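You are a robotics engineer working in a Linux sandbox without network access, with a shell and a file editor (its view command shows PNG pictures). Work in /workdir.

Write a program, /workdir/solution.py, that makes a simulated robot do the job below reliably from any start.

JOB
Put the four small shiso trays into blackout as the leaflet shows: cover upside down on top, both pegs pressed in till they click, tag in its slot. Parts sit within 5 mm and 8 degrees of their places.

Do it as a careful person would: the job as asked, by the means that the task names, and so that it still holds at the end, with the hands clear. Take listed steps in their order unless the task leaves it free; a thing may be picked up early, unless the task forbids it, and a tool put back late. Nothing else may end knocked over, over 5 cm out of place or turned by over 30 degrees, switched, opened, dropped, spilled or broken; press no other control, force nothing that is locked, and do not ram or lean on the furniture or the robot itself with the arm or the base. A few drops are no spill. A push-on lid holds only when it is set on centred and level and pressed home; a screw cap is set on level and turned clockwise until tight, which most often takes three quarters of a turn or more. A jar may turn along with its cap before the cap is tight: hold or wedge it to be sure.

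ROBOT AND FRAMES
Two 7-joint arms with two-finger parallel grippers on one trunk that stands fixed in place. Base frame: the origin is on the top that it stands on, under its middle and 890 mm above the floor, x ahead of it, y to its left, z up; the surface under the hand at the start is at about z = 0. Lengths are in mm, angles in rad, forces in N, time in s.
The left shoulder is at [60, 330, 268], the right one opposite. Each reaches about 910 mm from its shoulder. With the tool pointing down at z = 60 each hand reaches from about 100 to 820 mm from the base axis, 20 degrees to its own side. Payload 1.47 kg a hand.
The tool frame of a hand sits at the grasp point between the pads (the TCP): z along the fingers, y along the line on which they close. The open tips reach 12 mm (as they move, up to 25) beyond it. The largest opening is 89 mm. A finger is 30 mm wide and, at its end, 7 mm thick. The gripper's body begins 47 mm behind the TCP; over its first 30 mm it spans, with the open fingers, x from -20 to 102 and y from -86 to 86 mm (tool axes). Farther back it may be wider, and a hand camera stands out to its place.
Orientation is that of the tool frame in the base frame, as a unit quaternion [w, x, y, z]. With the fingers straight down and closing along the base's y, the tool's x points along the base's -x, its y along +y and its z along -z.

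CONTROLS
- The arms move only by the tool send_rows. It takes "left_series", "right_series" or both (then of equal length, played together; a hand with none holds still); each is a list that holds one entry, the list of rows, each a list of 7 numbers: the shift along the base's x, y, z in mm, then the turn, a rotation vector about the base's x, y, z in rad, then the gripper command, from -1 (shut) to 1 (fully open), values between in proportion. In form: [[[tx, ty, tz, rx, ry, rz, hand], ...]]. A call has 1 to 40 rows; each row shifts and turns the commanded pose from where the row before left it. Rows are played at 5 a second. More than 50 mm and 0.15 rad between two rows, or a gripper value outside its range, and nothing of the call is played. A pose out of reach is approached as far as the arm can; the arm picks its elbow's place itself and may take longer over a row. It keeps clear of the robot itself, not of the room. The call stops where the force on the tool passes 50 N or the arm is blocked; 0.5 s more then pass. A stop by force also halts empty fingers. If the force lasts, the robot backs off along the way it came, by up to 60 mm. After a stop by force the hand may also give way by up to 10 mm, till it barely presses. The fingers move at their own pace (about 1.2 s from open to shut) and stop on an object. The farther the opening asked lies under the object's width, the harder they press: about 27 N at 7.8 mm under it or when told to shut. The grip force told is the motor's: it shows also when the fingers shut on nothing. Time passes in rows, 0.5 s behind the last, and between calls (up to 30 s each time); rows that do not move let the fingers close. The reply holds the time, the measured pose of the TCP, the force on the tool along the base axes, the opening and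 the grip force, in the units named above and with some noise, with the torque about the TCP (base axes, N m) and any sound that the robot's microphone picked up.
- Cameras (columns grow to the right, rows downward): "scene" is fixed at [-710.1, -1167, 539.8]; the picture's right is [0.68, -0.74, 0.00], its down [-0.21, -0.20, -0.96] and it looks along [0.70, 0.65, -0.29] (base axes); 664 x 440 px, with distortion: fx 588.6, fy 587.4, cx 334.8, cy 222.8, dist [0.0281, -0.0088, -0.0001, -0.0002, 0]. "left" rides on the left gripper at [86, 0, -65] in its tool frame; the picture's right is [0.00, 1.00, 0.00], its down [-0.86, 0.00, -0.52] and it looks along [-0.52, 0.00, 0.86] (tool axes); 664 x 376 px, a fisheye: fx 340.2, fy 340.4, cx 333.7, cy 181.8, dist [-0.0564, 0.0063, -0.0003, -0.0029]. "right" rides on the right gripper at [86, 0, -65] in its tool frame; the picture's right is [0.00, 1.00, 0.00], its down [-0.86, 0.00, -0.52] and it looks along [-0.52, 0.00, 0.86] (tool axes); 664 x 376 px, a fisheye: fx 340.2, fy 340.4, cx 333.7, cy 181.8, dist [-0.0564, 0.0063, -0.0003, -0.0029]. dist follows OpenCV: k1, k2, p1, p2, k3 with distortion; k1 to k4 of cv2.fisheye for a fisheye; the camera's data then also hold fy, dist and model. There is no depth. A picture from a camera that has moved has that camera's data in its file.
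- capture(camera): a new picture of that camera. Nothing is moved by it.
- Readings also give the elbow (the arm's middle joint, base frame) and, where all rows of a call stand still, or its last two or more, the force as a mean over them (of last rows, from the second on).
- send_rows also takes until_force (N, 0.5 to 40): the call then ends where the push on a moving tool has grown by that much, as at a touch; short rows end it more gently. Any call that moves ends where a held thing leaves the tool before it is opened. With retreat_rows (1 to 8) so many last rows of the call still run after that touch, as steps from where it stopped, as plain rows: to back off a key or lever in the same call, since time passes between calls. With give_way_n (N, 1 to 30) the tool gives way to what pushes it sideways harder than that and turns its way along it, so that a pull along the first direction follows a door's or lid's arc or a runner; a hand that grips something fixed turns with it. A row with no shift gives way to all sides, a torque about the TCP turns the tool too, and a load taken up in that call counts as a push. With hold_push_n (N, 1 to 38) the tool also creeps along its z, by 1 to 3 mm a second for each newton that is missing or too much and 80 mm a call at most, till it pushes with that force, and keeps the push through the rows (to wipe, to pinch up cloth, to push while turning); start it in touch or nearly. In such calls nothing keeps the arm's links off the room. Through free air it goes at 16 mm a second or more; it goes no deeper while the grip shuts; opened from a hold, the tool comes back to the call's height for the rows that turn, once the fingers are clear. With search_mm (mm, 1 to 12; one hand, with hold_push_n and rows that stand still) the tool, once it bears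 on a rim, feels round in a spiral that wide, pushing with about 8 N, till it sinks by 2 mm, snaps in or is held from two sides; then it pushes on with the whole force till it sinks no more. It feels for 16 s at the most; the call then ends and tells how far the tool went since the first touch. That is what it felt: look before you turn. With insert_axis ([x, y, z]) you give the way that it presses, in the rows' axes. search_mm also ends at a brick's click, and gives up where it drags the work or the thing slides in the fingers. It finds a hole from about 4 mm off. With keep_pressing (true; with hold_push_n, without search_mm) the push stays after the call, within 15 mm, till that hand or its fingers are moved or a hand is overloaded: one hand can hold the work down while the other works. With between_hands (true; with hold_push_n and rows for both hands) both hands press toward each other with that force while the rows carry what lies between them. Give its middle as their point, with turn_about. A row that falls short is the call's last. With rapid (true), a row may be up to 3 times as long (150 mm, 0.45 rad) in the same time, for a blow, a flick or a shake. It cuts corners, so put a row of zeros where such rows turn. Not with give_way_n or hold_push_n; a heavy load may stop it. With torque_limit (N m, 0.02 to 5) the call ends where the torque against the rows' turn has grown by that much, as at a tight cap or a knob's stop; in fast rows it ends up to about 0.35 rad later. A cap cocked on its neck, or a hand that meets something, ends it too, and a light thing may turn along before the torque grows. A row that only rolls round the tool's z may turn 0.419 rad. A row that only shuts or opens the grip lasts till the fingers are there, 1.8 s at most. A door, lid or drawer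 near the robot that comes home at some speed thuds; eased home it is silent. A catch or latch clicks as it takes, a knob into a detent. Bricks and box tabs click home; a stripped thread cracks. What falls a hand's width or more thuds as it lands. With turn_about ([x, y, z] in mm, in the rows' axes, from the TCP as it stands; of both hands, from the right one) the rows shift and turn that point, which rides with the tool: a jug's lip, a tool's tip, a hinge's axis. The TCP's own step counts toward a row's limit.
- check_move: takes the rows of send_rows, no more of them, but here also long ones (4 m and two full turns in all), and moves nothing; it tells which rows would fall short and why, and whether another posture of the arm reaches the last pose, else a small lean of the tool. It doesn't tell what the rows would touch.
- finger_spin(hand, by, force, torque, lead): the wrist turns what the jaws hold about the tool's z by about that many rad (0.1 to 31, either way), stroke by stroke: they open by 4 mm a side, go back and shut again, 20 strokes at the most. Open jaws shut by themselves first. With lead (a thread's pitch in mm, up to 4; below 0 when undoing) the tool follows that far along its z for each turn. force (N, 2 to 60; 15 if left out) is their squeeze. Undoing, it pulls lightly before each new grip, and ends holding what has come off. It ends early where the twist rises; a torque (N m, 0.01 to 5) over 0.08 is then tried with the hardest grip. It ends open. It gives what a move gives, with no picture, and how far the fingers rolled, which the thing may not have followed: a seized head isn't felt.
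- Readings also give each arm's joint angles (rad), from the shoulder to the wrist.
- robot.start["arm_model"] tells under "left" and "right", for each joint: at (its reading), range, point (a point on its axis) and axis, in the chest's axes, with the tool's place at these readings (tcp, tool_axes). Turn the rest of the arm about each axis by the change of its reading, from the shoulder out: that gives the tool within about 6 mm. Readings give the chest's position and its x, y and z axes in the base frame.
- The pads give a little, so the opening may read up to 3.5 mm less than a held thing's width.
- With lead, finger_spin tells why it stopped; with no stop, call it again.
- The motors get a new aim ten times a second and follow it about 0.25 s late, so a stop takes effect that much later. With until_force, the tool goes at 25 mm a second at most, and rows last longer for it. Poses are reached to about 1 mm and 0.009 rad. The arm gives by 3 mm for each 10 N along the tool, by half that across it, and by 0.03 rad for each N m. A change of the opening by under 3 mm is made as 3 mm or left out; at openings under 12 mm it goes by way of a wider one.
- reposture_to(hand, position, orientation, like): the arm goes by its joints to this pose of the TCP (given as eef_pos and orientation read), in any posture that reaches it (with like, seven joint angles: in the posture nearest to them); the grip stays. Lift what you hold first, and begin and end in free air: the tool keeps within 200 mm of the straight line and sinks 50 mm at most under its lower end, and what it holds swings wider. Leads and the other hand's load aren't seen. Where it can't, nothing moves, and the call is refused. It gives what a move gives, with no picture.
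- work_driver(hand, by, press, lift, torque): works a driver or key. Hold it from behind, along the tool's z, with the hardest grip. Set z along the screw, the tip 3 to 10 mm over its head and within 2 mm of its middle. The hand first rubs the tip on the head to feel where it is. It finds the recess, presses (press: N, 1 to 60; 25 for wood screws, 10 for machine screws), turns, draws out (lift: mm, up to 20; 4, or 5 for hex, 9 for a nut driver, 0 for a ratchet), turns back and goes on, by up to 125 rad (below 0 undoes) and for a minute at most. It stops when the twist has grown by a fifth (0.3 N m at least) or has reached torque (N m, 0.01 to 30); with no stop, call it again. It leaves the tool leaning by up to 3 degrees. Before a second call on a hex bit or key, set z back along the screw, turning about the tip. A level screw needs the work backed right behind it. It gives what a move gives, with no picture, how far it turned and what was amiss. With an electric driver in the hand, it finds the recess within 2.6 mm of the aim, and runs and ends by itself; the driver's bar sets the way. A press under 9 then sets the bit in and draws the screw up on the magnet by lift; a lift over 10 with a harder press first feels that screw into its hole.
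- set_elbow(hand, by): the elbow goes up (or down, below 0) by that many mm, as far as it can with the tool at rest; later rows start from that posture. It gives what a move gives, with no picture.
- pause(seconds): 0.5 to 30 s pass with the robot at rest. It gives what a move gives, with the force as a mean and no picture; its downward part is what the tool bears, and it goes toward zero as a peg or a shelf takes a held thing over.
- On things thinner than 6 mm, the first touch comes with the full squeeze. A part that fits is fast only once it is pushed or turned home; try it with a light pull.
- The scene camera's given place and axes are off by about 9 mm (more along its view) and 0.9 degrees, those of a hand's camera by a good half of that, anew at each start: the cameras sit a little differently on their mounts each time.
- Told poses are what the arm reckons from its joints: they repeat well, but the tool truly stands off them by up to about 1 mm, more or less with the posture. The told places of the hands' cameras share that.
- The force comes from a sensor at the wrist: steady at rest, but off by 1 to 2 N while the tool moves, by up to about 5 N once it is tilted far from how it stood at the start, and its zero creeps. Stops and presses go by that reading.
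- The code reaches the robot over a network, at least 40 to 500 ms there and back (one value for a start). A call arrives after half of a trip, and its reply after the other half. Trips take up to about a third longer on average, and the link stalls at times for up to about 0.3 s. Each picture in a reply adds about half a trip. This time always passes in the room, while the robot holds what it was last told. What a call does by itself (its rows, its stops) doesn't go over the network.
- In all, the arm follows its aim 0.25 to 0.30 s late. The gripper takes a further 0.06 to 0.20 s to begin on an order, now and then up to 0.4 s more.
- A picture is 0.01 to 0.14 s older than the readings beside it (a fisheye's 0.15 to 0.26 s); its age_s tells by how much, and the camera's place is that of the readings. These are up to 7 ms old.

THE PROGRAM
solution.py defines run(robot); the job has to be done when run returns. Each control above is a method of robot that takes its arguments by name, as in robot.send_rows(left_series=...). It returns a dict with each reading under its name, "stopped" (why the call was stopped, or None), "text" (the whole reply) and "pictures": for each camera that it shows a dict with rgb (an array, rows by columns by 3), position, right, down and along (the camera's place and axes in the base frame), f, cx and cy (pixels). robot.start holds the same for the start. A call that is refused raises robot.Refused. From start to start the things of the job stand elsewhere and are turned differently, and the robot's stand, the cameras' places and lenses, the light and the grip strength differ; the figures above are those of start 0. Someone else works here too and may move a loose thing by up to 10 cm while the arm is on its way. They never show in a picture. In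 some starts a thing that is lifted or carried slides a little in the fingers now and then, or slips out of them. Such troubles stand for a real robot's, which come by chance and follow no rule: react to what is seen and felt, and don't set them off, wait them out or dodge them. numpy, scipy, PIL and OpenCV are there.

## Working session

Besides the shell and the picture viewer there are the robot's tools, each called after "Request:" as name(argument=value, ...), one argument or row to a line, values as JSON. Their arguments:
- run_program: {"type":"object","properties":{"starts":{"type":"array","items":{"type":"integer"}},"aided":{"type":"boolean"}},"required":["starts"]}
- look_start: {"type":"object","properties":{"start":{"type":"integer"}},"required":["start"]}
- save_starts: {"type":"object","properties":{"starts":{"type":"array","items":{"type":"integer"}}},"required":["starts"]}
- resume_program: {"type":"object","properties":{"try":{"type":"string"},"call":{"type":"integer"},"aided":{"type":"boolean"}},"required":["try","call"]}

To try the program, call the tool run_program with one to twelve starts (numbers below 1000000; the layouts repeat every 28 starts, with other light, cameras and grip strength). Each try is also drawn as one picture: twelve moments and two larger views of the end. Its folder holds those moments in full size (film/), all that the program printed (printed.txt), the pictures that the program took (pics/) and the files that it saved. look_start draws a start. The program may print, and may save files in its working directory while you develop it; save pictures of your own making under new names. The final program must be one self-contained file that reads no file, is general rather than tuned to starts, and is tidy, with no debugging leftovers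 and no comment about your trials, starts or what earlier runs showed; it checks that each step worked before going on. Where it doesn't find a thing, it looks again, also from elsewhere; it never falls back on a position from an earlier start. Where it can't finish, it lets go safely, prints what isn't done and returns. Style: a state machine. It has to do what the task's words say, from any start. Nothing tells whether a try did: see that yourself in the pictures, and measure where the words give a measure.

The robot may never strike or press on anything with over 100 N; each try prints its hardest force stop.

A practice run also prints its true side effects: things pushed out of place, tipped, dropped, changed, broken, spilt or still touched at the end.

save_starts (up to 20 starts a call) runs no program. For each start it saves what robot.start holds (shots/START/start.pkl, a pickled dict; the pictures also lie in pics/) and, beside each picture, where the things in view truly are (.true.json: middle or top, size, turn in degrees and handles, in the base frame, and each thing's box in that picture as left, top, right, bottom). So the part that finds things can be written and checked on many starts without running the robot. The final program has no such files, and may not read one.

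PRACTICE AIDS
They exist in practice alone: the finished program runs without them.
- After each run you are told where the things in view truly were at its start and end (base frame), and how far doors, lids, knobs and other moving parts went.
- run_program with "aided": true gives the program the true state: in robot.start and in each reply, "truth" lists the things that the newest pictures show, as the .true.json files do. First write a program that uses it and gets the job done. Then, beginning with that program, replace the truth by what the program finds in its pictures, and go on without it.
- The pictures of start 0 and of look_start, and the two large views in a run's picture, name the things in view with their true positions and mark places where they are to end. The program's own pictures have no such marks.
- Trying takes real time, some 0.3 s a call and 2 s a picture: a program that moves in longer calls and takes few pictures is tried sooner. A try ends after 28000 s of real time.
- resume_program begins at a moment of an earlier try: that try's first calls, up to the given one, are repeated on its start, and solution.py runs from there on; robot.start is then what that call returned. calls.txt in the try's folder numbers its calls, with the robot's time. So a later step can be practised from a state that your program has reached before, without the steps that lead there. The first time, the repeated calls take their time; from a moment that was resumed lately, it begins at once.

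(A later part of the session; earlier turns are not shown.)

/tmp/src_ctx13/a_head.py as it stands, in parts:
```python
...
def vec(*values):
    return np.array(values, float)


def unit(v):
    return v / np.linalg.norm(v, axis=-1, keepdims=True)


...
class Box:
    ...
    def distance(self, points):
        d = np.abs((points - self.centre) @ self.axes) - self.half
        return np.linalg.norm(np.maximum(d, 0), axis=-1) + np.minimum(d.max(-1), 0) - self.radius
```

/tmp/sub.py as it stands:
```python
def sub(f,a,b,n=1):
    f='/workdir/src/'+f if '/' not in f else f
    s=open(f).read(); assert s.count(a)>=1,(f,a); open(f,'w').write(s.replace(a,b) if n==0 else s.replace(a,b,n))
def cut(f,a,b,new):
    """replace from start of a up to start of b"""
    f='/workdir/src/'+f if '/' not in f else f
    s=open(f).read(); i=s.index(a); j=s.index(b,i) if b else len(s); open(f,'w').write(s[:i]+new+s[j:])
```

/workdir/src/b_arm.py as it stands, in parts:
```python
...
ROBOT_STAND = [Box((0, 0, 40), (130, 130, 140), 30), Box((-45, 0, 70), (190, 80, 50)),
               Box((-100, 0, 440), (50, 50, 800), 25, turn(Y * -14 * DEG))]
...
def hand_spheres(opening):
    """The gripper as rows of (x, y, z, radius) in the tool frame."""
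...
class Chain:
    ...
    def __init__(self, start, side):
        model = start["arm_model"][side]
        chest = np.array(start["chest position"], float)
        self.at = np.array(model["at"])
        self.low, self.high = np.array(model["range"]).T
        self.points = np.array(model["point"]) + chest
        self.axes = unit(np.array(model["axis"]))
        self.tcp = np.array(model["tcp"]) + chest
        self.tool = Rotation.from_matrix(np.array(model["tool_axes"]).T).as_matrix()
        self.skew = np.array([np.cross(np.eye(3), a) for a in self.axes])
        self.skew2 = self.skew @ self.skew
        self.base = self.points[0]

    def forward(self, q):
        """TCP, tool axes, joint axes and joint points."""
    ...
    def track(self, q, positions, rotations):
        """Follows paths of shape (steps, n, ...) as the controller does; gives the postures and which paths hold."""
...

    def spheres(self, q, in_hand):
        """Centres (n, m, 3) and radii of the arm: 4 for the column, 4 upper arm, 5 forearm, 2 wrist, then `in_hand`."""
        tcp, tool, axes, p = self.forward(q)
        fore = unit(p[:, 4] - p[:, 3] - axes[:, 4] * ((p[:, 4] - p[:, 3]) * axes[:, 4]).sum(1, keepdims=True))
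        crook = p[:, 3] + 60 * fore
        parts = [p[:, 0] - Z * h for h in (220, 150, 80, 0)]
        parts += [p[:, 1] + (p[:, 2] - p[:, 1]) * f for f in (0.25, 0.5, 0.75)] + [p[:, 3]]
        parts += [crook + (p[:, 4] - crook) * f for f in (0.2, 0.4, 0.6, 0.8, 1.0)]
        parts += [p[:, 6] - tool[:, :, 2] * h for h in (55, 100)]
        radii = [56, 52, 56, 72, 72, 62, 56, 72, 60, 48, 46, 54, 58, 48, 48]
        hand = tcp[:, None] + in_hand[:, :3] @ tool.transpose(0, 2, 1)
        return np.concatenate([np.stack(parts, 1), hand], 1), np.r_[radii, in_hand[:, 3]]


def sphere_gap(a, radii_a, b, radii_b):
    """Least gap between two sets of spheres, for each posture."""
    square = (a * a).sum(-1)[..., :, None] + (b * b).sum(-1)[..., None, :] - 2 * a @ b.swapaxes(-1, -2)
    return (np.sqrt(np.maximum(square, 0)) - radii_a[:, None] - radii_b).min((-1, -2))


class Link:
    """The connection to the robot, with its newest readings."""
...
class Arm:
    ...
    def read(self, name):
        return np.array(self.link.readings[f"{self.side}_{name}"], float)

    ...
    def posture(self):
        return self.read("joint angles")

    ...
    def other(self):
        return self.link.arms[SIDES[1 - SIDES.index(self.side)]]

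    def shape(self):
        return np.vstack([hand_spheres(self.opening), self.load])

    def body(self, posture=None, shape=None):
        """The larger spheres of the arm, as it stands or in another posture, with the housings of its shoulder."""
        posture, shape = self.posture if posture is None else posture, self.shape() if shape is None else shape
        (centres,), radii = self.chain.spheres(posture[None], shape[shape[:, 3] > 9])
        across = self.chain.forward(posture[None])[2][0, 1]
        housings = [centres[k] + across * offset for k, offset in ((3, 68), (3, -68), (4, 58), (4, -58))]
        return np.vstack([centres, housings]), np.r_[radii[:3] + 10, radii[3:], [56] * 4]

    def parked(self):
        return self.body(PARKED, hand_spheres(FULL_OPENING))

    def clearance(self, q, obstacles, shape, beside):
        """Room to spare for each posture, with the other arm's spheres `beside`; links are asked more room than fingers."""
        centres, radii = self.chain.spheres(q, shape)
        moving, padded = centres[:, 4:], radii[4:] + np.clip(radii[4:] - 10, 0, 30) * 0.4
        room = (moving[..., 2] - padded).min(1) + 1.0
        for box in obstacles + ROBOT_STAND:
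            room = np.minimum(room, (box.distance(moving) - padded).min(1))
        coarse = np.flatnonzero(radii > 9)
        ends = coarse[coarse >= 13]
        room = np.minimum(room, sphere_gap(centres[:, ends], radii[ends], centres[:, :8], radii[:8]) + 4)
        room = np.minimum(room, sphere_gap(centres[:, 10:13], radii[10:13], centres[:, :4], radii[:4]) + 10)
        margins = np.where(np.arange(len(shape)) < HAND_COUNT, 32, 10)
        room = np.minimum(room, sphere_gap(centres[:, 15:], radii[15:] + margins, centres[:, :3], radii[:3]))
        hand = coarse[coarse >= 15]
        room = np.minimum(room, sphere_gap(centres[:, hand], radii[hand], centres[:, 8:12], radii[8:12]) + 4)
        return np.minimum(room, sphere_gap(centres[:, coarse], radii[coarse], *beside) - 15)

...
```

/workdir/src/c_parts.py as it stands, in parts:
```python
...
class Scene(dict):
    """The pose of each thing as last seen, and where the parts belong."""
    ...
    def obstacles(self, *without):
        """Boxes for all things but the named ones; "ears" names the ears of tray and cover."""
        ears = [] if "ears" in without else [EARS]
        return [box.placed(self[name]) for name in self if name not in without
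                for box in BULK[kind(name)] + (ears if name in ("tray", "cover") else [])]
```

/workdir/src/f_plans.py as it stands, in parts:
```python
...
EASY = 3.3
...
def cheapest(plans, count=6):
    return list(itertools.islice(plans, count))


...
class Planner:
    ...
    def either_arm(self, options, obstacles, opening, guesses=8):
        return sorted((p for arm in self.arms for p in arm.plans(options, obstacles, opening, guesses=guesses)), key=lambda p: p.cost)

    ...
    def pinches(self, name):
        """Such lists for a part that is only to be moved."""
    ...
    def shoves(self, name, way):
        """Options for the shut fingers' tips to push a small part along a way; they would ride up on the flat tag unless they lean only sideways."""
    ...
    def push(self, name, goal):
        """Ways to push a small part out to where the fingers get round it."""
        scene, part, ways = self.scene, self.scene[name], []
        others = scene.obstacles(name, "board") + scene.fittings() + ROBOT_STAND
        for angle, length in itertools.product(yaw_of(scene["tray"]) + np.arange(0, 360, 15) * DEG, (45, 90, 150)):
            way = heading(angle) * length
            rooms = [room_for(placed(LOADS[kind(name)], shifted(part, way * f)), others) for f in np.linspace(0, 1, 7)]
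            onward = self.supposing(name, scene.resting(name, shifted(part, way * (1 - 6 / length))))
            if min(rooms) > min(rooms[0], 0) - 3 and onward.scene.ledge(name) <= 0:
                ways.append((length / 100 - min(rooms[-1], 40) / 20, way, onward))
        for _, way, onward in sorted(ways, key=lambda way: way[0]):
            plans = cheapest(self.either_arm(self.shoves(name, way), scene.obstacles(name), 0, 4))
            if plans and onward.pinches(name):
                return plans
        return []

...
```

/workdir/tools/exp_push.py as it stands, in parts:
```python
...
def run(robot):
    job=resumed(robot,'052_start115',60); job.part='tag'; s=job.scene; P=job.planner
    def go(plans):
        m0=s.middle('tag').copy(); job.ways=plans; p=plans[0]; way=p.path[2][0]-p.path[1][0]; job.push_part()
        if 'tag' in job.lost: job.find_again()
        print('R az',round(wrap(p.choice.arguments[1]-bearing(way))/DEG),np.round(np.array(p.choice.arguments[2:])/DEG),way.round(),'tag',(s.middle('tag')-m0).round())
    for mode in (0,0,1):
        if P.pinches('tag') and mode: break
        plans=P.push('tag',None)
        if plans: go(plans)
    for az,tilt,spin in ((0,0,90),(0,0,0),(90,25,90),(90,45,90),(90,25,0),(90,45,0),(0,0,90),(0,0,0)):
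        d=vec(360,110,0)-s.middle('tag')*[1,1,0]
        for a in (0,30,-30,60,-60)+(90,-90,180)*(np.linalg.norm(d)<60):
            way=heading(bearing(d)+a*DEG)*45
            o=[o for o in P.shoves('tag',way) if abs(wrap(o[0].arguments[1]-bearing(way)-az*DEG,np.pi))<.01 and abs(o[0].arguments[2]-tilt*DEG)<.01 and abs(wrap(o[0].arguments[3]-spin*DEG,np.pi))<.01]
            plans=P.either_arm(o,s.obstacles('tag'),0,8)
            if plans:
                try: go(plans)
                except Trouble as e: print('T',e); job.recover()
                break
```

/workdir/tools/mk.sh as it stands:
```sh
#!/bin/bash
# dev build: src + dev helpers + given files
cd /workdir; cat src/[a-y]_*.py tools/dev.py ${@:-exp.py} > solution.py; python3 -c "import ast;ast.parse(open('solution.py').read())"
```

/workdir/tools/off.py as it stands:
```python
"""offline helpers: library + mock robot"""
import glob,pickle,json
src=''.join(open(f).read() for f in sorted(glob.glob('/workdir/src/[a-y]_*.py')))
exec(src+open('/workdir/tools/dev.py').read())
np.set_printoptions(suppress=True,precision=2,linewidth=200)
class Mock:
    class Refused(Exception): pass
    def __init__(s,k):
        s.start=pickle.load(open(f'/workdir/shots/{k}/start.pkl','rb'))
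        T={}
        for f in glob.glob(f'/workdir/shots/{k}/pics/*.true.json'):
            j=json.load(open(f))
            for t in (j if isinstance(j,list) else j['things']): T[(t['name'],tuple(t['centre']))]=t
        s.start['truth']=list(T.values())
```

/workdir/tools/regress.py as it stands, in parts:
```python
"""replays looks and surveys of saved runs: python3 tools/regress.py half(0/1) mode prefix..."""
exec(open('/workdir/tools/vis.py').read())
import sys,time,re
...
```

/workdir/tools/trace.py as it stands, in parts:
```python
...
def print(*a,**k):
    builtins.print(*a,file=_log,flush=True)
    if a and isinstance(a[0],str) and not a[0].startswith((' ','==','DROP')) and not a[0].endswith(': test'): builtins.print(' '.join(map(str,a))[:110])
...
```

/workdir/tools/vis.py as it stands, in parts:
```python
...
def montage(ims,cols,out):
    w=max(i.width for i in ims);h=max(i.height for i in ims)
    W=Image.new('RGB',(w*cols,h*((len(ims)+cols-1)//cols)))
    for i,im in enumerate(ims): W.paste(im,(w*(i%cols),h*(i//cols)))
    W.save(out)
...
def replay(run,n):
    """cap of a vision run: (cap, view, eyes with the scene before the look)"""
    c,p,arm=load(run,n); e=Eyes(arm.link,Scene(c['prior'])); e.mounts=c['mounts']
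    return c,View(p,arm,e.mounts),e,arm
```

View /workdir/runs/054_start115/film/11_1031s.png

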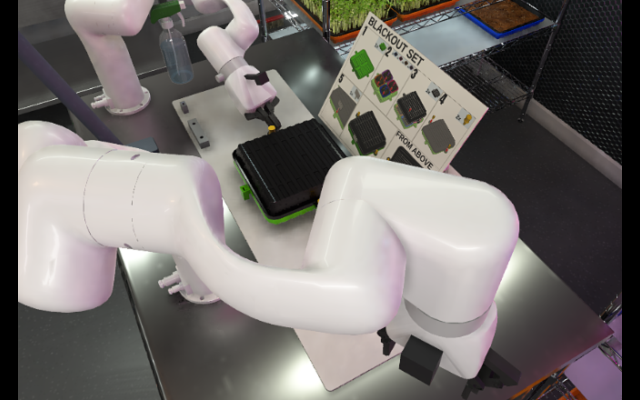

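```bash
cd /workdir; grep -H "leant\|arm was blocked" runs/04[28]*/log.txt | cut -c1-230; python3 - <<'E'
exec(open('/workdir/tools/vis.py').read())
import re,ast
c,v,e,arm=replay('054_start115',3)
rows=[]
for f in sorted(glob.glob('/workdir/runs/04[1-9]_*/log.txt')+glob.glob('/workdir/runs/05[0-2]_*/log.txt')):
    st='';best={}
    for l in open(f):
        if l.startswith('=='): st=l.split()[1]
        if 'GLIDE' in l:
            q=np.array(ast.literal_eval(l[l.rindex('['):])); side=l.split()[1]; a=e.link.arms[side]
            el=a.chain.forward(q[None])[3][0,3]
            if el[2]<430: 
                k=(st,side); best[k]=min(best.get(k,(999,)),(round(el[2]),el[:2].round().tolist(),q[1]))
    if best: print(f.split('/')[-2],best)
E
```

```text
runs/042_start45/log.txt:      reposture_to left  819.7 [282.0, 621.7, 111.1] F [-0.7, 0.6, 0.5] w 26.2 ['the left wrist leant on something, up to 47 N', 'hardest press of base, trunk or arm so far: 47 N']
runs/042_start45/log.txt:      reposture_to left  820.9 [283.9, 622.0, 111.9] F [-0.6, 0.3, 0.7] w 26.2 ['the left wrist leant on something, up to 55 N', 'hardest press of base, trunk or arm so far: 54 N', 'stopped (left hand): th
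runs/042_start45/log.txt:peg_to_rack: stopped (left hand): the arm was blocked (hand on something outside); the commanded pose is now the measured one
runs/042_start45/log.txt:      reposture_to right  822.0 [233.6, -784.0, 337.6] F [0.6, 0.1, 0.4] w 88.9 ['the left wrist leant on something, up to 11 N', 'hardest press of base, trunk or arm so far: 54 N']
runs/042_start45/log.txt:      send_rows left  824.4 [283.8, 622.1, 112.1] F [-0.6, 0.8, 0.3] w 88.9 ['the left wrist leant on something, up to 8 N', 'hardest press of base, trunk or arm so far: 54 N']
runs/042_start45/log.txt:      reposture_to left  825.9 [254.0, 618.9, 160.1] F [-0.2, 0.9, 0.2] w 88.9 ['the left wrist leant on something, up to 8 N', 'hardest press of base, trunk or arm so far: 54 N']
runs/048_start89/log.txt:      reposture_to left  721.6 [462.1, 16.6, 158.3] F [-0.6, -8.6, -14.2] w 17.6 ['stopped (left hand): the arm was blocked; the commanded pose is now the measured one']
runs/048_start89/log.txt:peg_to_tray: stopped (left hand): the arm was blocked; the commanded pose is now the measured one
runs/048_start90/log.txt:      reposture_to right  401.9 [269.4, -656.2, 413.5] F [0.0, -0.4, -0.7] w 40.1 ['the right upper arm leant on something, up to 13 N']
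runs/048_start90/log.txt:      reposture_to right  458.4 [455.9, -267.8, 342.4] F [0.2, -0.2, -0.1] w 88.3 ['the right upper arm leant on something, up to 54 N', 'hardest press of base, trunk or arm so far: 53 N', 'stopped (right 
runs/048_start90/log.txt:find_again: stopped (right hand): the arm was blocked (upper arm on something outside); the commanded pose is now the measured one
runs/048_start90/log.txt:      reposture_to right  459.9 [452.6, -368.0, 395.0] F [-0.1, -0.2, -0.5] w 88.3 ['the right upper arm leant on something, up to 63 N', 'hardest press of base, trunk or arm so far: 56 N', 'stopped (right
runs/048_start90/log.txt:find_again: stopped (right hand): the arm was blocked (upper arm on something outside); the commanded pose is now the measured one
runs/048_start90/log.txt:      reposture_to right  461.3 [442.1, -414.2, 417.3] F [0.2, -0.3, -0.6] w 88.3 ['the right upper arm leant on something, up to 54 N', 'hardest press of base, trunk or arm so far: 56 N', 'stopped (right 
runs/048_start90/log.txt:find_again: stopped (right hand): the arm was blocked (upper arm on something outside); the commanded pose is now the measured one
runs/048_start90/log.txt:      reposture_to right  462.7 [424.4, -464.6, 438.0] F [-0.2, -0.5, -0.3] w 88.3 ['the right upper arm leant on something, up to 61 N', 'hardest press of base, trunk or arm so far: 56 N', 'stopped (right
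runs/048_start90/log.txt:find_again: stopped (right hand): the arm was blocked (upper arm on something outside); the commanded pose is now the measured one
runs/048_start90/log.txt:      reposture_to right  464.1 [401.9, -514.4, 453.3] F [0.3, -0.3, -0.5] w 88.3 ['the right upper arm leant on something, up to 68 N', 'hardest press of base, trunk or arm so far: 63 N', 'stopped (right 
runs/048_start90/log.txt:find_again: stopped (right hand): the arm was blocked (upper arm on something outside); the commanded pose is now the measured one
runs/048_start90/log.txt:      reposture_to left  465.2 [233.0, 783.3, 337.9] F [0.6, 0.1, 0.3] w 88.3 ['the right upper arm leant on something, up to 30 N', 'hardest press of base, trunk or arm so far: 63 N']
runs/048_start90/log.txt:      reposture_to right  466.9 [348.3, -398.7, 438.8] F [0.3, -0.3, -0.5] w 88.3 ['the right upper arm leant on something, up to 18 N', 'hardest press of base, trunk or arm so far: 63 N']
runs/048_start90/log.txt:      reposture_to right  474.9 [261.8, -224.7, 401.5] F [0.4, -0.5, 0.0] w 88.3 ['the right upper arm leant on something, up to 49 N', 'hardest press of base, trunk or arm so far: 63 N', 'stopped (right h
runs/048_start90/log.txt:find_again: stopped (right hand): the arm was blocked (upper arm on something outside); the commanded pose is now the measured one
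runs/048_start90/log.txt:      reposture_to left  476.1 [233.2, 783.2, 337.8] F [0.8, 0.1, 0.0] w 88.3 ['the right upper arm leant on something, up to 31 N', 'hardest press of base, trunk or arm so far: 63 N']
runs/048_start90/log.txt:      reposture_to right  477.9 [322.4, -271.7, 428.0] F [0.3, -0.1, -0.2] w 88.3 ['the right upper arm leant on something, up to 11 N', 'hardest press of base, trunk or arm so far: 63 N']
runs/048_start90/log.txt:      reposture_to right  483.3 [332.1, -444.0, 449.1] F [-0.2, -0.8, 0.0] w 88.3 ['the right upper arm leant on something, up to 14 N', 'hardest press of base, trunk or arm so far: 63 N']
runs/048_start90/log.txt:      reposture_to right  484.6 [325.2, -510.4, 446.7] F [0.5, -0.1, -0.2] w 88.3 ['the right upper arm leant on something, up to 75 N', 'hardest press of base, trunk or arm so far: 69 N', 'stopped (right 
runs/048_start90/log.txt:find_again: stopped (right hand): the arm was blocked (upper arm on something outside); the commanded pose is now the measured one
041_start41 {('lay_cover', 'left'): (360, [332.0, 250.0], np.float64(1.08))}
041_start42 {('peg_to_tray', 'right'): (419, [302.0, -245.0], np.float64(0.92))}
042_start47 {('lay_cover', 'left'): (374, [282.0, 163.0], np.float64(1.03))}
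042_start49 {('lay_cover', 'right'): (399, [220.0, -544.0], np.float64(0.97))}
042_start52 {('lay_cover', 'right'): (354, [228.0, -560.0], np.float64(1.12)), ('peg_to_tray', 'right'): (412, [18.0, -73.0], np.float64(-0.96))}
042_start54 {('lay_cover', 'right'): (388, [307.0, -444.0], np.float64(0.98))}
042_start55 {('lay_cover', 'right'): (332, [270.0, -531.0], np.float64(-1.32)), ('shift_part', 'left'): (393, [153.0, 76.0], np.float64(0.96))}
044_start57 {('lay_cover', 'right'): (382, [318.0, -425.0], np.float64(1.03))}
044_start58 {('lay_cover', 'right'): (336, [346.0, -379.0], np.float64(1.19))}
044_start59 {('lay_cover', 'right'): (407, [209.0, -547.0], np.float64(0.94))}
044_start61 {('lay_cover', 'right'): (394, [226.0, -543.0], np.float64(0.99))}
044_start64 {('insert_tag', 'right'): (264, [52.0, -628.0], np.float64(-1.76))}
044_start67 {('lay_cover', 'right'): (351, [226.0, -563.0], np.float64(1.12))}
046_start69 {('lay_cover', 'left'): (388, [326.0, 270.0], np.float64(0.98))}
046_start75 {('lay_cover', 'left'): (377, [282.0, 164.0], np.float64(1.02))}
046_start76 {('shift_part', 'left'): (372, [157.0, 68.0], np.float64(1.04))}
046_start77 {('lay_cover', 'right'): (416, [188.0, -555.0], np.float64(0.88))}
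047_start80 {('lay_cover', 'right'): (360, [210.0, -570.0], np.float64(1.08))}
047_start81 {('insert_tag', 'left'): (420, [-144.0, 176.0], np.float64(-1.21))}
047_start82 {('lay_cover', 'right'): (388, [305.0, -450.0], np.float64(0.98))}
047_start83 {('find_again', 'right'): (420, [49.0, -74.0], np.float64(-1.21))}
047_start85 {('lay_cover', 'right'): (388, [313.0, -431.0], np.float64(1.0))}
047_start86 {('lay_cover', 'right'): (330, [348.0, -374.0], np.float64(1.22))}
047_start87 {('lay_cover', 'right'): (410, [210.0, -545.0], np.float64(0.93))}
048_start83 {('lay_cover', 'right'): (394, [270.0, -500.0], np.float64(-1.04))}
048_start86 {('lay_cover', 'right'): (340, [345.0, -379.0], np.float64(1.17))}
048_start89 {('lay_cover', 'right'): (396, [227.0, -540.0], np.float64(0.98))}
048_start91 {('lay_cover', 'right'): (404, [50.0, -595.0], np.float64(-1.0)), ('insert_tag', 'left'): (344, [-107.0, 565.0], np.float64(-1.47))}
049_start94 {('shift_part', 'right'): (328, [128.0, -614.0], np.float64(-1.46))}
049_start95 {('lay_cover', 'right'): (345, [240.0, -554.0], np.float64(1.16))}
049_start96 {('gauge_hang', 'right'): (403, [146.0, -581.0], np.float64(-1.2))}
049_start97 {('lay_cover', 'left'): (382, [319.0, 237.0], np.float64(1.01))}
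051_start106 {('recover', 'left'): (228, [-175.0, 508.0], np.float64(-1.88))}
051_start108 {('lay_cover', 'right'): (366, [209.0, -569.0], np.float64(1.06)), ('insert_tag', 'right'): (419, [200.0, -115.0], np.float64(0.86))}
051_start110 {('lay_cover', 'right'): (388, [307.0, -446.0], np.float64(0.98))}
051_start113 {('lay_cover', 'right'): (386, [314.0, -430.0], np.float64(1.01))}
052_start114 {('lay_cover', 'right'): (337, [345.0, -382.0], np.float64(1.18))}
052_start115 {('lay_cover', 'right'): (409, [208.0, -546.0], np.float64(0.93))}
052_start117 {('lay_cover', 'right'): (396, [227.0, -540.0], np.float64(0.98))}
```

```bash
cd /workdir; cat > /tmp/s1.py <<'E'
exec(open('/workdir/tools/vis.py').read())
import sys
ims=[]
for k in (0,3,5,9):
    link=Link(Mock(k)); p=link.readings['pictures']['scene']
    im=Image.fromarray(p['rgb']).resize((664*2,440*2),Image.BICUBIC); d=ImageDraw.Draw(im)
    R=np.column_stack([p['right'],p['down'],p['along']])
    def circ(c,r,col):
        l=(c-p['position'])@R; u=(l[:2]/l[2]*p['f']+[p['cx'],p['cy']])*2; rr=r/l[2]*p['f']*2; d.ellipse([u[0]-rr,u[1]-rr,u[0]+rr,u[1]+rr],outline=col)
    for arm in link.arms.values():
        cs,r=arm.chain.spheres(arm.posture[None],np.zeros((0,4)))
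        for c,rr in zip(cs[0],r): circ(c,rr,(255,0,0))
        _,_,ax,pt=arm.chain.forward(arm.posture[None]); ax,pt=ax[0],pt[0]
        print(arm.side,ax.round(2).tolist(),arm.posture.round(2))
        circ(pt[4]+ax[5]*70,50,(0,255,0)); circ(pt[4]-ax[5]*70,50,(0,255,255))
        for s in (1,-1): circ(pt[3]+ax[3]*60*s,60,(255,255,0))
    a=np.array([ (c-p['position'])@R for arm in link.arms.values() for c in arm.chain.spheres(arm.posture[None],np.zeros((0,4)))[0][0]]); u=(a[:,:2]/a[:,2:]*p['f']+[p['cx'],p['cy']])*2
    lo=u.min(0)-70; hi=u.max(0)+70; ims.append(im.crop((*lo.astype(int),*hi.astype(int))))
montage(ims,2,'/tmp/m.png')
E
python3 /tmp/s1.py | head -2
```

```text
left [[0.0, 0.0, -1.0], [0.62, 0.79, 0.0], [0.26, -0.21, -0.94], [0.4, 0.91, -0.09], [-0.89, 0.41, 0.21], [0.42, 0.91, 0.0], [-0.0, -0.0, 1.0]] [ 0.67 -0.34 -0.26  2.11 -0.09  1.36 -2.7 ]
right [[0.0, 0.0, 1.0], [-0.86, 0.51, 0.0], [-0.24, -0.41, 0.88], [-0.63, 0.76, 0.18], [0.75, 0.65, -0.12], [-0.65, 0.76, -0.0], [-0.0, -0.0, -1.0]] [ 1.04 -0.5  -0.39  2.16 -0.18  1.45 -2.43]
```

View /tmp/m.png

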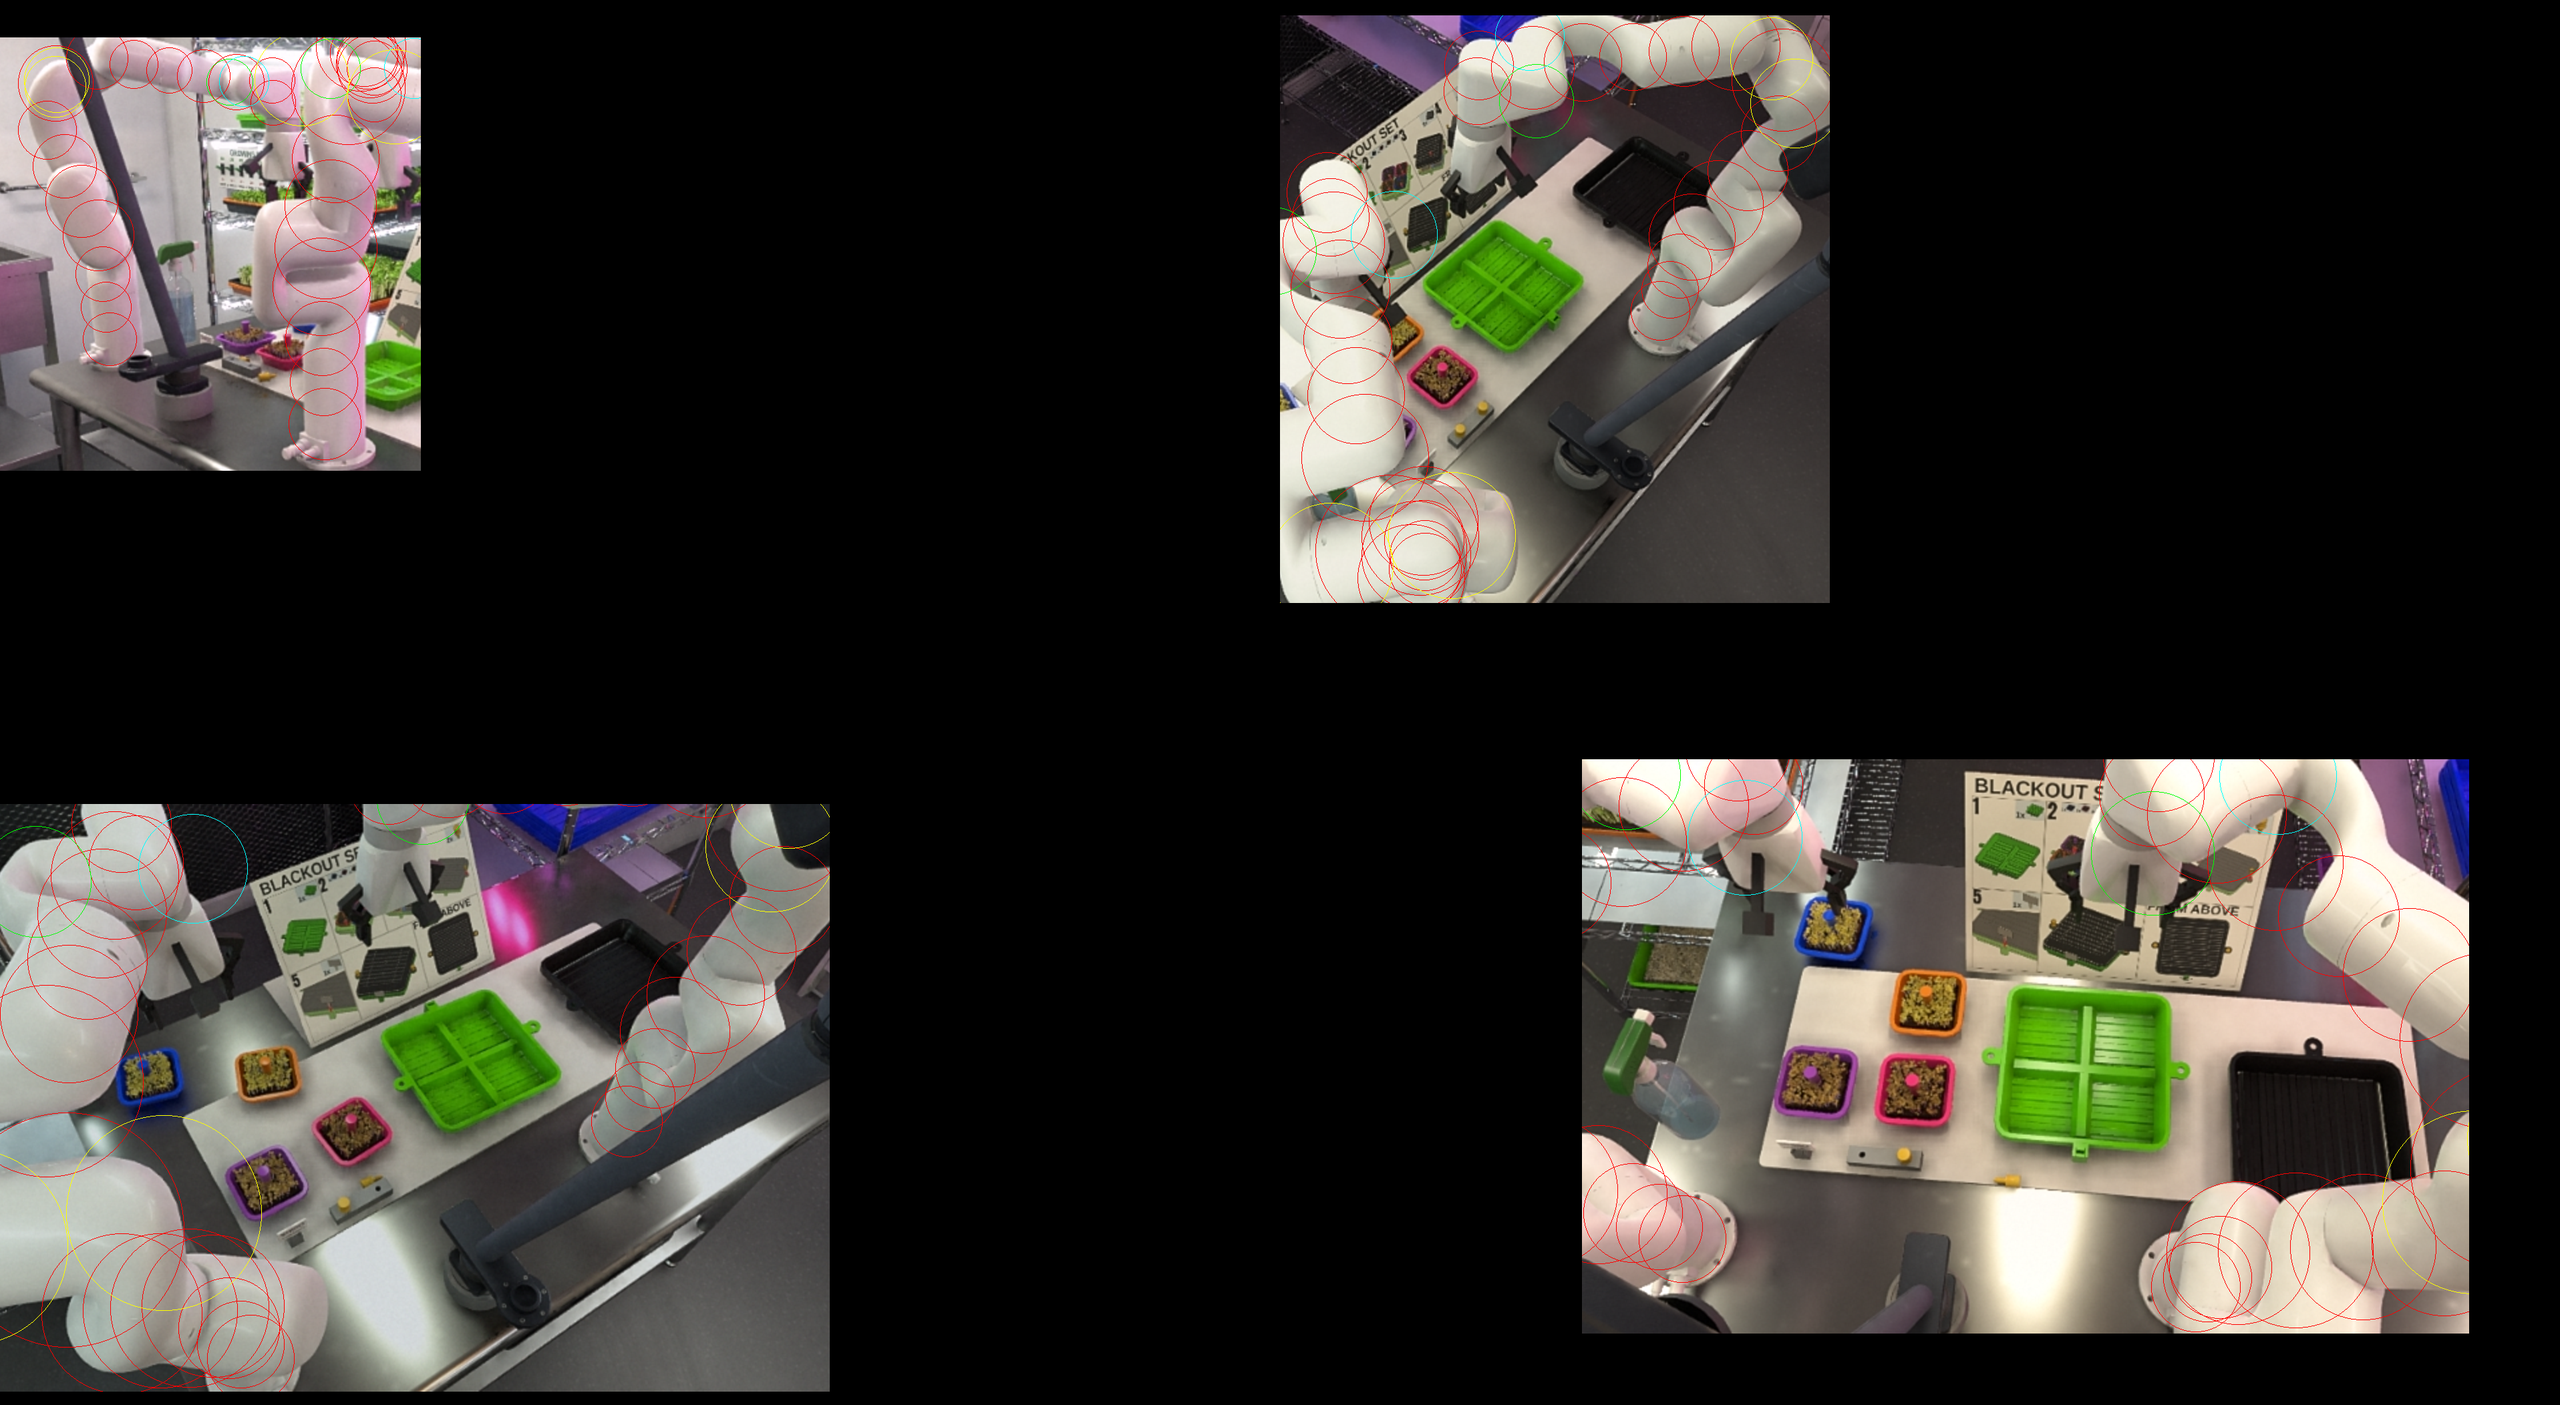

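```bash
cd /workdir; python3 - <<'E'
exec(open('/tmp/sub.py').read())
cut('b_arm.py','    def spheres(self, q, in_hand):','def sphere_gap','''    def spheres(self, q, in_hand):
        """Centres (n, m, 3) and radii of the arm: 4 for the column, 4 upper arm, 5 forearm, 2 wrist, then `in_hand`.

        A second pair gives the housings that stand out to the sides of shoulder, elbow and forearm."""
        tcp, tool, axes, p = self.forward(q)
        fore = unit(p[:, 4] - p[:, 3] - axes[:, 4] * ((p[:, 4] - p[:, 3]) * axes[:, 4]).sum(1, keepdims=True))
        crook = p[:, 3] + 60 * fore
        parts = [p[:, 0] - Z * h for h in (220, 150, 80, 0)]
        parts += [p[:, 1] + (p[:, 2] - p[:, 1]) * f for f in (0.25, 0.5, 0.75)] + [p[:, 3]]
        parts += [crook + (p[:, 4] - crook) * f for f in (0.2, 0.4, 0.6, 0.8, 1.0)]
        parts += [p[:, 6] - tool[:, :, 2] * h for h in (55, 100)]
        radii = [56, 52, 56, 72, 72, 62, 56, 72, 60, 48, 46, 54, 58, 48, 48]
        hand = tcp[:, None] + in_hand[:, :3] @ tool.transpose(0, 2, 1)
        housings = [parts[k] + axes[:, joint] * offset * s for k, joint, offset in ((3, 1, 68), (4, 1, 58), (7, 3, 45)) for s in (1, -1)]
        housings += [parts[k] - axes[:, 5] * self.axes[0, 2] * offset for k, offset in ((10, 35), (11, 60), (12, 50))]
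        return ((np.concatenate([np.stack(parts, 1), hand], 1), np.r_[radii, in_hand[:, 3]]),
                (np.stack(housings, 1), vec(*[56] * 6, 34, 34, 48)))


''')
cut('b_arm.py','''        (centres,), radii = self.chain.spheres(posture[None]''','    def parked','''        ((centres,), radii), ((housings,), sizes) = self.chain.spheres(posture[None], shape[shape[:, 3] > 9])
        return np.vstack([centres, housings[:4]]), np.r_[radii[:3] + 10, radii[3:], sizes[:4]]

''')
sub('b_arm.py','''        centres, radii = self.chain.spheres(q, shape)
        moving, padded = centres[:, 4:], radii[4:] + np.clip(radii[4:] - 10, 0, 30) * 0.4
''','''        (centres, radii), (housings, sizes) = self.chain.spheres(q, shape)
        moving, padded = np.concatenate([centres[:, 4:], housings], 1), np.r_[radii[4:] + np.clip(radii[4:] - 10, 0, 30) * 0.4, sizes + 10]
''')
E
tools/mk.sh tools/trace.py tools/trace_eyes.py; grep -n "\.spheres(" src/*.py tools/*.py | cut -c1-100; python3 - <<'E'
exec(open('/workdir/tools/vis.py').read())
c,v,e,arm=replay('054_start115',3)
p=arm.pose; tgt=(vec(365.6,-12.6,47.2),p[1])
tr,g=arm.chain.track(arm.posture[None],np.linspace(p[0],tgt[0],8)[1:,None],np.tile(p[1],(7,1,1,1)))
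for q in (tr[0],tr[4],tr[-1]):
    _,(cs,r)=arm.chain.spheres(q,hand_spheres(0)); print(q.round(2),[min((round(float(b.distance(cs[0,k])-r[k])),n) for n in e.scene for b in Scene({n:e.scene[n]}).obstacles()) for k in range(9)],cs[0].round().tolist())
print(Mock(3).start['arm_model']['left']['axis'][0],Mock(3).start['arm_model']['right']['axis'][0])
E
grep -h -A12 '"misting bottle' shots/3/pics/*scene.true.json | tr -d ' \n' | cut -c1-700; grep -n bottle src/d_shapes.py
```

```text
src/b_arm.py:222:        ((centres,), radii), ((housings,), sizes) = self.chain.spheres(posture[None
src/b_arm.py:230:        (centres, radii), (housings, sizes) = self.chain.spheres(q, shape)
[[-1.01  1.29  1.16  2.47 -2.83  0.11  1.18]] [(139, 'bottle'), (46, 'bottle'), (112, 'bottle'), (24, 'bottle'), (115, 'bottle'), (134, 'bottle'), (48, 'bottle'), (77, 'bottle'), (90, 'bottle')] [[2.0, 366.0, 268.0], [118.0, 294.0, 268.0], [48.0, 420.0, 288.0], [147.0, 359.0, 288.0], [244.0, 567.0, 290.0], [262.0, 528.0, 370.0], [363.0, 368.0, 255.0], [387.0, 300.0, 243.0], [394.0, 244.0, 204.0]]
[[-0.94  1.34  1.14  2.43 -2.84  0.16  1.17]] [(137, 'bottle'), (50, 'bottle'), (104, 'bottle'), (19, 'bottle'), (99, 'bottle'), (117, 'bottle'), (53, 'bottle'), (88, 'bottle'), (105, 'bottle')] [[5.0, 370.0, 268.0], [115.0, 290.0, 268.0], [56.0, 422.0, 285.0], [149.0, 353.0, 285.0], [261.0, 554.0, 275.0], [280.0, 516.0, 355.0], [373.0, 350.0, 242.0], [394.0, 281.0, 231.0], [398.0, 224.0, 193.0]]
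[[-0.88  1.37  1.13  2.39 -2.85  0.19  1.17]] [(135, 'bottle'), (53, 'bottle'), (99, 'bottle'), (17, 'bottle'), (86, 'bottle'), (104, 'bottle'), (59, 'bottle'), (97, 'bottle'), (118, 'bottle')] [[8.0, 373.0, 268.0], [113.0, 287.0, 268.0], [61.0, 422.0, 282.0], [151.0, 348.0, 282.0], [273.0, 543.0, 264.0], [292.0, 506.0, 344.0], [380.0, 337.0, 232.0], [399.0, 267.0, 223.0], [401.0, 209.0, 185.0]]
[0.0, 0.0, -1.0] [0.0, 0.0, 1.0]
{"time_s":0.0,"things":[{"name":"squarewateringtray","centre":[331.0,-180.0,28.0],"size":[294.0,258.0,40.0],"yaw":-90.0,"tilt":0,"foot_top_z":[8.0,48.0],"box":[326,153,446,253]},{"name":"smallshisotray","centre":[285.0,215.0,40.0],"size":[107.0,107.0,63.0],"yaw":-76.0,"tilt":0,"foot_top_z":[8.0,71.0],"box":[311,299,322,326]},{"name":"smallshisotray","centre":[423.0,55.0,40.0],"size":[107.0,107.0,63.0],"yaw":0.0,"tilt":0,"foot_top_z":[8.0,71.0],"box":[287,219,327,260]},{"name":"smallshisotray","centre":[285.0,55.0,40.0],"size":[107.0,107.0,63.0],"yaw":91.0,"tilt":0,"foot_top_z":[8.0,71.0],"box":[314,247,367,295]},{"name":"smallshisotray","centre":[463.0,320.0,32.0],"size":[107.0,107.0,63.0],"
121:    "bottle": [Solid("moss", [(x, y, z) for x, z in ((-33.6, 208), (-33.6, 228.3), (37, 225), (48, 190)) for y in (-11.4, 11.4)])]}
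```

```bash
cd /workdir; python3 - <<'E'
exec(open('/tmp/sub.py').read())
sub('b_arm.py','''        housings = [parts[k] + axes[:, joint] * offset * s for k, joint, offset in ((3, 1, 68), (4, 1, 58), (7, 3, 45)) for s in (1, -1)]
''','''        housings = [middle + axes[:, joint] * offset * s for s in (1, -1)
                    for middle, joint, offset in ((parts[3], 1, 68), ((parts[4] + parts[5]) / 2, 1, 62), (parts[7], 3, 45))]
''')
sub('b_arm.py','''        return np.vstack([centres, housings[:4]]), np.r_[radii[:3] + 10, radii[3:], sizes[:4]]''','''        return np.vstack([centres, housings]), np.r_[radii[:3] + 10, radii[3:], sizes]''')
sub('b_arm.py','''as it stands or in another posture, with the housings of its shoulder."""''','''as it stands or in another posture."""''')
sub('f_plans.py','''            plans = cheapest(self.either_arm(self.shoves(name, way), scene.obstacles(name), 0, 4))
''','''            plans = cheapest(p for p in self.either_arm(self.shoves(name, way), scene.obstacles(name), 0, 4) if p.cost < 1.5 * EASY)
''')
E
tools/mk.sh tools/trace.py tools/trace_eyes.py; python3 - <<'E'
exec(open('/workdir/tools/vis.py').read())
c,v,e,arm=replay('054_start115',3)
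p=arm.pose; tgt=(vec(365.6,-12.6,47.2),p[1])
tr,g=arm.chain.track(arm.posture[None],np.linspace(p[0],tgt[0],8)[1:,None],np.tile(p[1],(7,1,1,1)))
print(arm.clearance(tr[:,0],Scene(bottle=e.scene['bottle']).obstacles(),hand_spheres(0),arm.other.parked()).round())
# all postures of earlier plain runs: how many would the larger model refuse?
import ast
for f in sorted(glob.glob('/workdir/runs/04[46]_*/log.txt')):
    run=f.split('/')[-2]; c,v,e,arm=replay(run,20); ob=Scene({k:e.scene[k] for k in ('bottle','leaflet','board') if k in e.scene}).obstacles(); out=[]
    for side,a in e.link.arms.items():
        Q=np.array([ast.literal_eval(l[l.rindex('['):]) for l in open(f) if 'GLIDE '+side in l]); cl=a.clearance(Q,ob,hand_spheres(20)[:1],a.other.parked()); out+=[int((cl<0).sum()),round(cl.min())]
    if out[0]+out[2]: print(run,out)
E
```

```text
[-2. -1.  0.  2.  4.  2.  0. -2.]Traceback (most recent call last):
  File "<stdin>", line 11, in <module>
  File "<string>", line 378, in clearance
  File "<string>", line 268, in sphere_gap
    return umr_minimum(a, axis, None, out, keepdims, initial, where)
ValueError: zero-size array to reduction operation minimum which has no identity
```

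```bash
cd /workdir; python3 - <<'E'
exec(open('/workdir/tools/vis.py').read())
import ast
n=0
for f in sorted(glob.glob('/workdir/runs/04[46]_*/log.txt')):
    run=f.split('/')[-2]; c,v,e,arm=replay(run,20); ob=Scene({k:e.scene[k] for k in ('bottle','leaflet','board') if k in e.scene}).obstacles()+ROBOT_STAND; out=[]
    for side,a in e.link.arms.items():
        Q=np.array([ast.literal_eval(l[l.rindex('['):]) for l in open(f) if 'GLIDE '+side in l])
        (cs,r),(h,sz)=a.chain.spheres(Q,hand_spheres(20)); g=np.min([b.distance(h)-sz-10 for b in ob],0)
        bc,br=a.other.parked(); 
        co=np.flatnonzero(r>9); oth=sphere_gap(cs[:,co],r[co],bc,br)-15
        out+=[int((g.min(1)<0).sum()),round(g.min()),int(g.min(0).argmin()),int((oth<0).sum())]
    n+=1
    if out[0]+out[4]+out[3]+out[7]: print(run,out)
print(n)
E
python3 - <<'E'
s=open('/workdir/tools/exp_push.py').read()
s=s.replace("""    for mode in (0,0,1):
        if P.pinches('tag') and mode: break
        plans=P.push('tag',None)
        if plans: go(plans)
""","""    plans=P.push('tag',None)
    if plans: go(plans)
""")
open('/workdir/tools/exp_push.py','w').write(s)
E
grep -n capture runs/052_start114/calls.txt | sed -n 72,74p
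```

```text
046_start79 [0, 50, 0, 0, 0, 47, 2, 1]
24
660:660 1188.6 s capture
676:676 1214.5 s capture
683:683 1225.9 s capture
```

```bash
cd /workdir; python3 - <<'E'
s=open('/workdir/tools/exp_push.py').read()
s=s.replace("'052_start115',60","'052_start114',70").replace("""    plans=P.push('tag',None)
    if plans: go(plans)
""","").replace("vec(360,110,0)","vec(350,170,0)").replace("(0,0,90),(0,0,0)):","(90,12,90),(90,45,90),(0,0,90),(0,0,0)):")
open('/workdir/tools/exp_push.py','w').write(s)
E
tools/mk.sh tools/trace.py tools/trace_eyes.py tools/exp_push.py
```

```text
(no output)
```

Request:
resume_program(
  try="052_start114",
  call=675,
  aided=true,
)

```text
start 114: the program crashed; ended at 1214 s after 0 calls; force stops 0; side effects: none; picture: runs/055_start114/film.png
truly, at the start (base frame, mm): square watering tray middle [325.0, -123.0, 28.0], turned -91.0 degrees; small shiso tray middle [342.0, 289.0, 40.0], turned 4.0 degrees; small shiso tray middle [420.0, 111.0, 40.0], turned -1.0 degrees; small shiso tray middle [282.0, 113.0, 40.0], turned 90.0 degrees; small shiso tray middle [501.0, 285.0, 38.0], turned 14.0 degrees; square cover tray middle [369.0, -529.0, 28.0], turned -180.0 degrees; crop tag middle [186.0, 259.0, 37.0], turned -91.0 degrees; rim peg middle [185.0, 174.0, 29.0], turned -91.0 degrees; rim peg middle [148.0, 121.0, 9.0], turned -179.0 degrees; misting bottle trigger middle [269.0, 408.0, 184.0], turned to -0.0 degrees (shut 0.0, open 20.0); misting bottle middle [239.0, 413.0, 114.0], turned 170.0 degrees; blackout leaflet middle [595.0, -150.0, 133.0], turned -90.0 degrees; tray work board middle [318.0, -143.0, 17.0], turned -91.0 degrees
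truly, at the end (base frame, mm): square watering tray middle [326.0, -122.0, 28.0], turned -91.0 degrees; small shiso tray middle [390.0, -68.0, 46.0], turned -1.0 degrees; small shiso tray middle [281.0, -67.0, 46.0], turned 0.0 degrees; small shiso tray middle [389.0, -178.0, 46.0], turned 89.0 degrees; small shiso tray middle [280.0, -177.0, 46.0], turned -1.0 degrees; square cover tray middle [336.0, -123.0, 68.0], turned -91.0 degrees; crop tag middle [229.0, 68.0, 10.0], turned 121.0 degrees; rim peg middle [334.0, -257.0, 55.0], turned 10.0 degrees; rim peg middle [337.0, 12.0, 54.0], turned 63.0 degrees; tray work board middle [318.0, -143.0, 17.0], turned -91.0 degrees; misting bottle trigger middle [269.0, 408.0, 184.0], turned to -0.0 degrees (shut 0.0, open 20.0); blackout leaflet middle [595.0, -150.0, 133.0], turned -90.0 degrees; misting bottle middle [239.0, 413.0, 114.0], turned 170.0 degrees
truly, parts that move: misting bottle trigger turns from 0 (shut) to 20 (open) degrees: -0 at the start, -0 to -0 on the way, -0 at the end
Traceback (most recent call last):
  File "solution.py", line 2432, in run
    for a in (0,30,-30,60,-60)+(90,-90,180)*(np.linalg.norm(d)<60):
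                               ~~~~~~~~~~~~^^~~~~~~~~~~~~~~~~~~~~~
TypeError: can't multiply sequence by non-int of type 'numpy.bool'
```

```bash
cd /workdir; sed -i 's/\*(np.linalg.norm(d)<60)/*int(np.linalg.norm(d)<60)/' tools/exp_push.py; tools/mk.sh tools/trace.py tools/trace_eyes.py tools/exp_push.py
```

```text
(no output)
```

Request:
resume_program(
  try="052_start114",
  call=675,
  aided=true,
)

```text
start 114: the program ran to its end; ended at 1589 s after 245 calls; force stops 0; side effects: none; picture: runs/056_start114/film.png
truly, at the start (base frame, mm): square watering tray middle [325.0, -123.0, 28.0], turned -91.0 degrees; small shiso tray middle [342.0, 289.0, 40.0], turned 4.0 degrees; small shiso tray middle [420.0, 111.0, 40.0], turned -1.0 degrees; small shiso tray middle [282.0, 113.0, 40.0], turned 90.0 degrees; small shiso tray middle [501.0, 285.0, 38.0], turned 14.0 degrees; square cover tray middle [369.0, -529.0, 28.0], turned -180.0 degrees; crop tag middle [186.0, 259.0, 37.0], turned -91.0 degrees; rim peg middle [185.0, 174.0, 29.0], turned -91.0 degrees; rim peg middle [148.0, 121.0, 9.0], turned -179.0 degrees; misting bottle trigger middle [269.0, 408.0, 184.0], turned to -0.0 degrees (shut 0.0, open 20.0); misting bottle middle [239.0, 413.0, 114.0], turned 170.0 degrees; blackout leaflet middle [595.0, -150.0, 133.0], turned -90.0 degrees; tray work board middle [318.0, -143.0, 17.0], turned -91.0 degrees
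truly, at the end (base frame, mm): square watering tray middle [326.0, -122.0, 28.0], turned -91.0 degrees; square cover tray middle [336.0, -123.0, 68.0], turned -91.0 degrees; crop tag middle [280.0, 125.0, 10.0], turned 123.0 degrees; rim peg middle [334.0, -257.0, 55.0], turned 10.0 degrees; rim peg middle [337.0, 11.0, 54.0], turned 63.0 degrees; misting bottle trigger middle [269.0, 408.0, 184.0], turned to -0.0 degrees (shut 0.0, open 20.0); tray work board middle [318.0, -143.0, 17.0], turned -91.0 degrees; misting bottle middle [239.0, 413.0, 114.0], turned 170.0 degrees; blackout leaflet middle [595.0, -150.0, 133.0], turned -90.0 degrees
truly, parts that move: misting bottle trigger turns from 0 (shut) to 20 (open) degrees: -0 at the start, -0 to -0 on the way, -0 at the end
R az 0 [  0. 270.] [35. 29.  0.] tag [0. 0. 0.]
R az 0 [  0. 180.] [35. 29.  0.] tag [-0.  0. -0.]
R az 90 [25. 90.] [35. 29.  0.] tag [3. 2. 0.]
R az 90 [45. 90.] [15. 42.  0.] tag [ 5. 17. -1.]
R az 90 [ 25. 180.] [36. 27.  0.] tag [26. 23.  1.]
R az 90 [ 45. 180.] [-3. 45.  0.] tag [-2.  3.  0.]
R az -90 [ 12. 270.] [38. 24.  0.] tag [10.  5.  3.]
R az -90 [ 45. 270.] [-3. 45.  0.] tag [-0.  1. -3.]
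R az 0 [  0. 270.] [38. 24.  0.] tag [1. 1. 0.]
R az 0 [  0. 180.] [38. 24.  0.] tag [ 9.  5. -0.]
```

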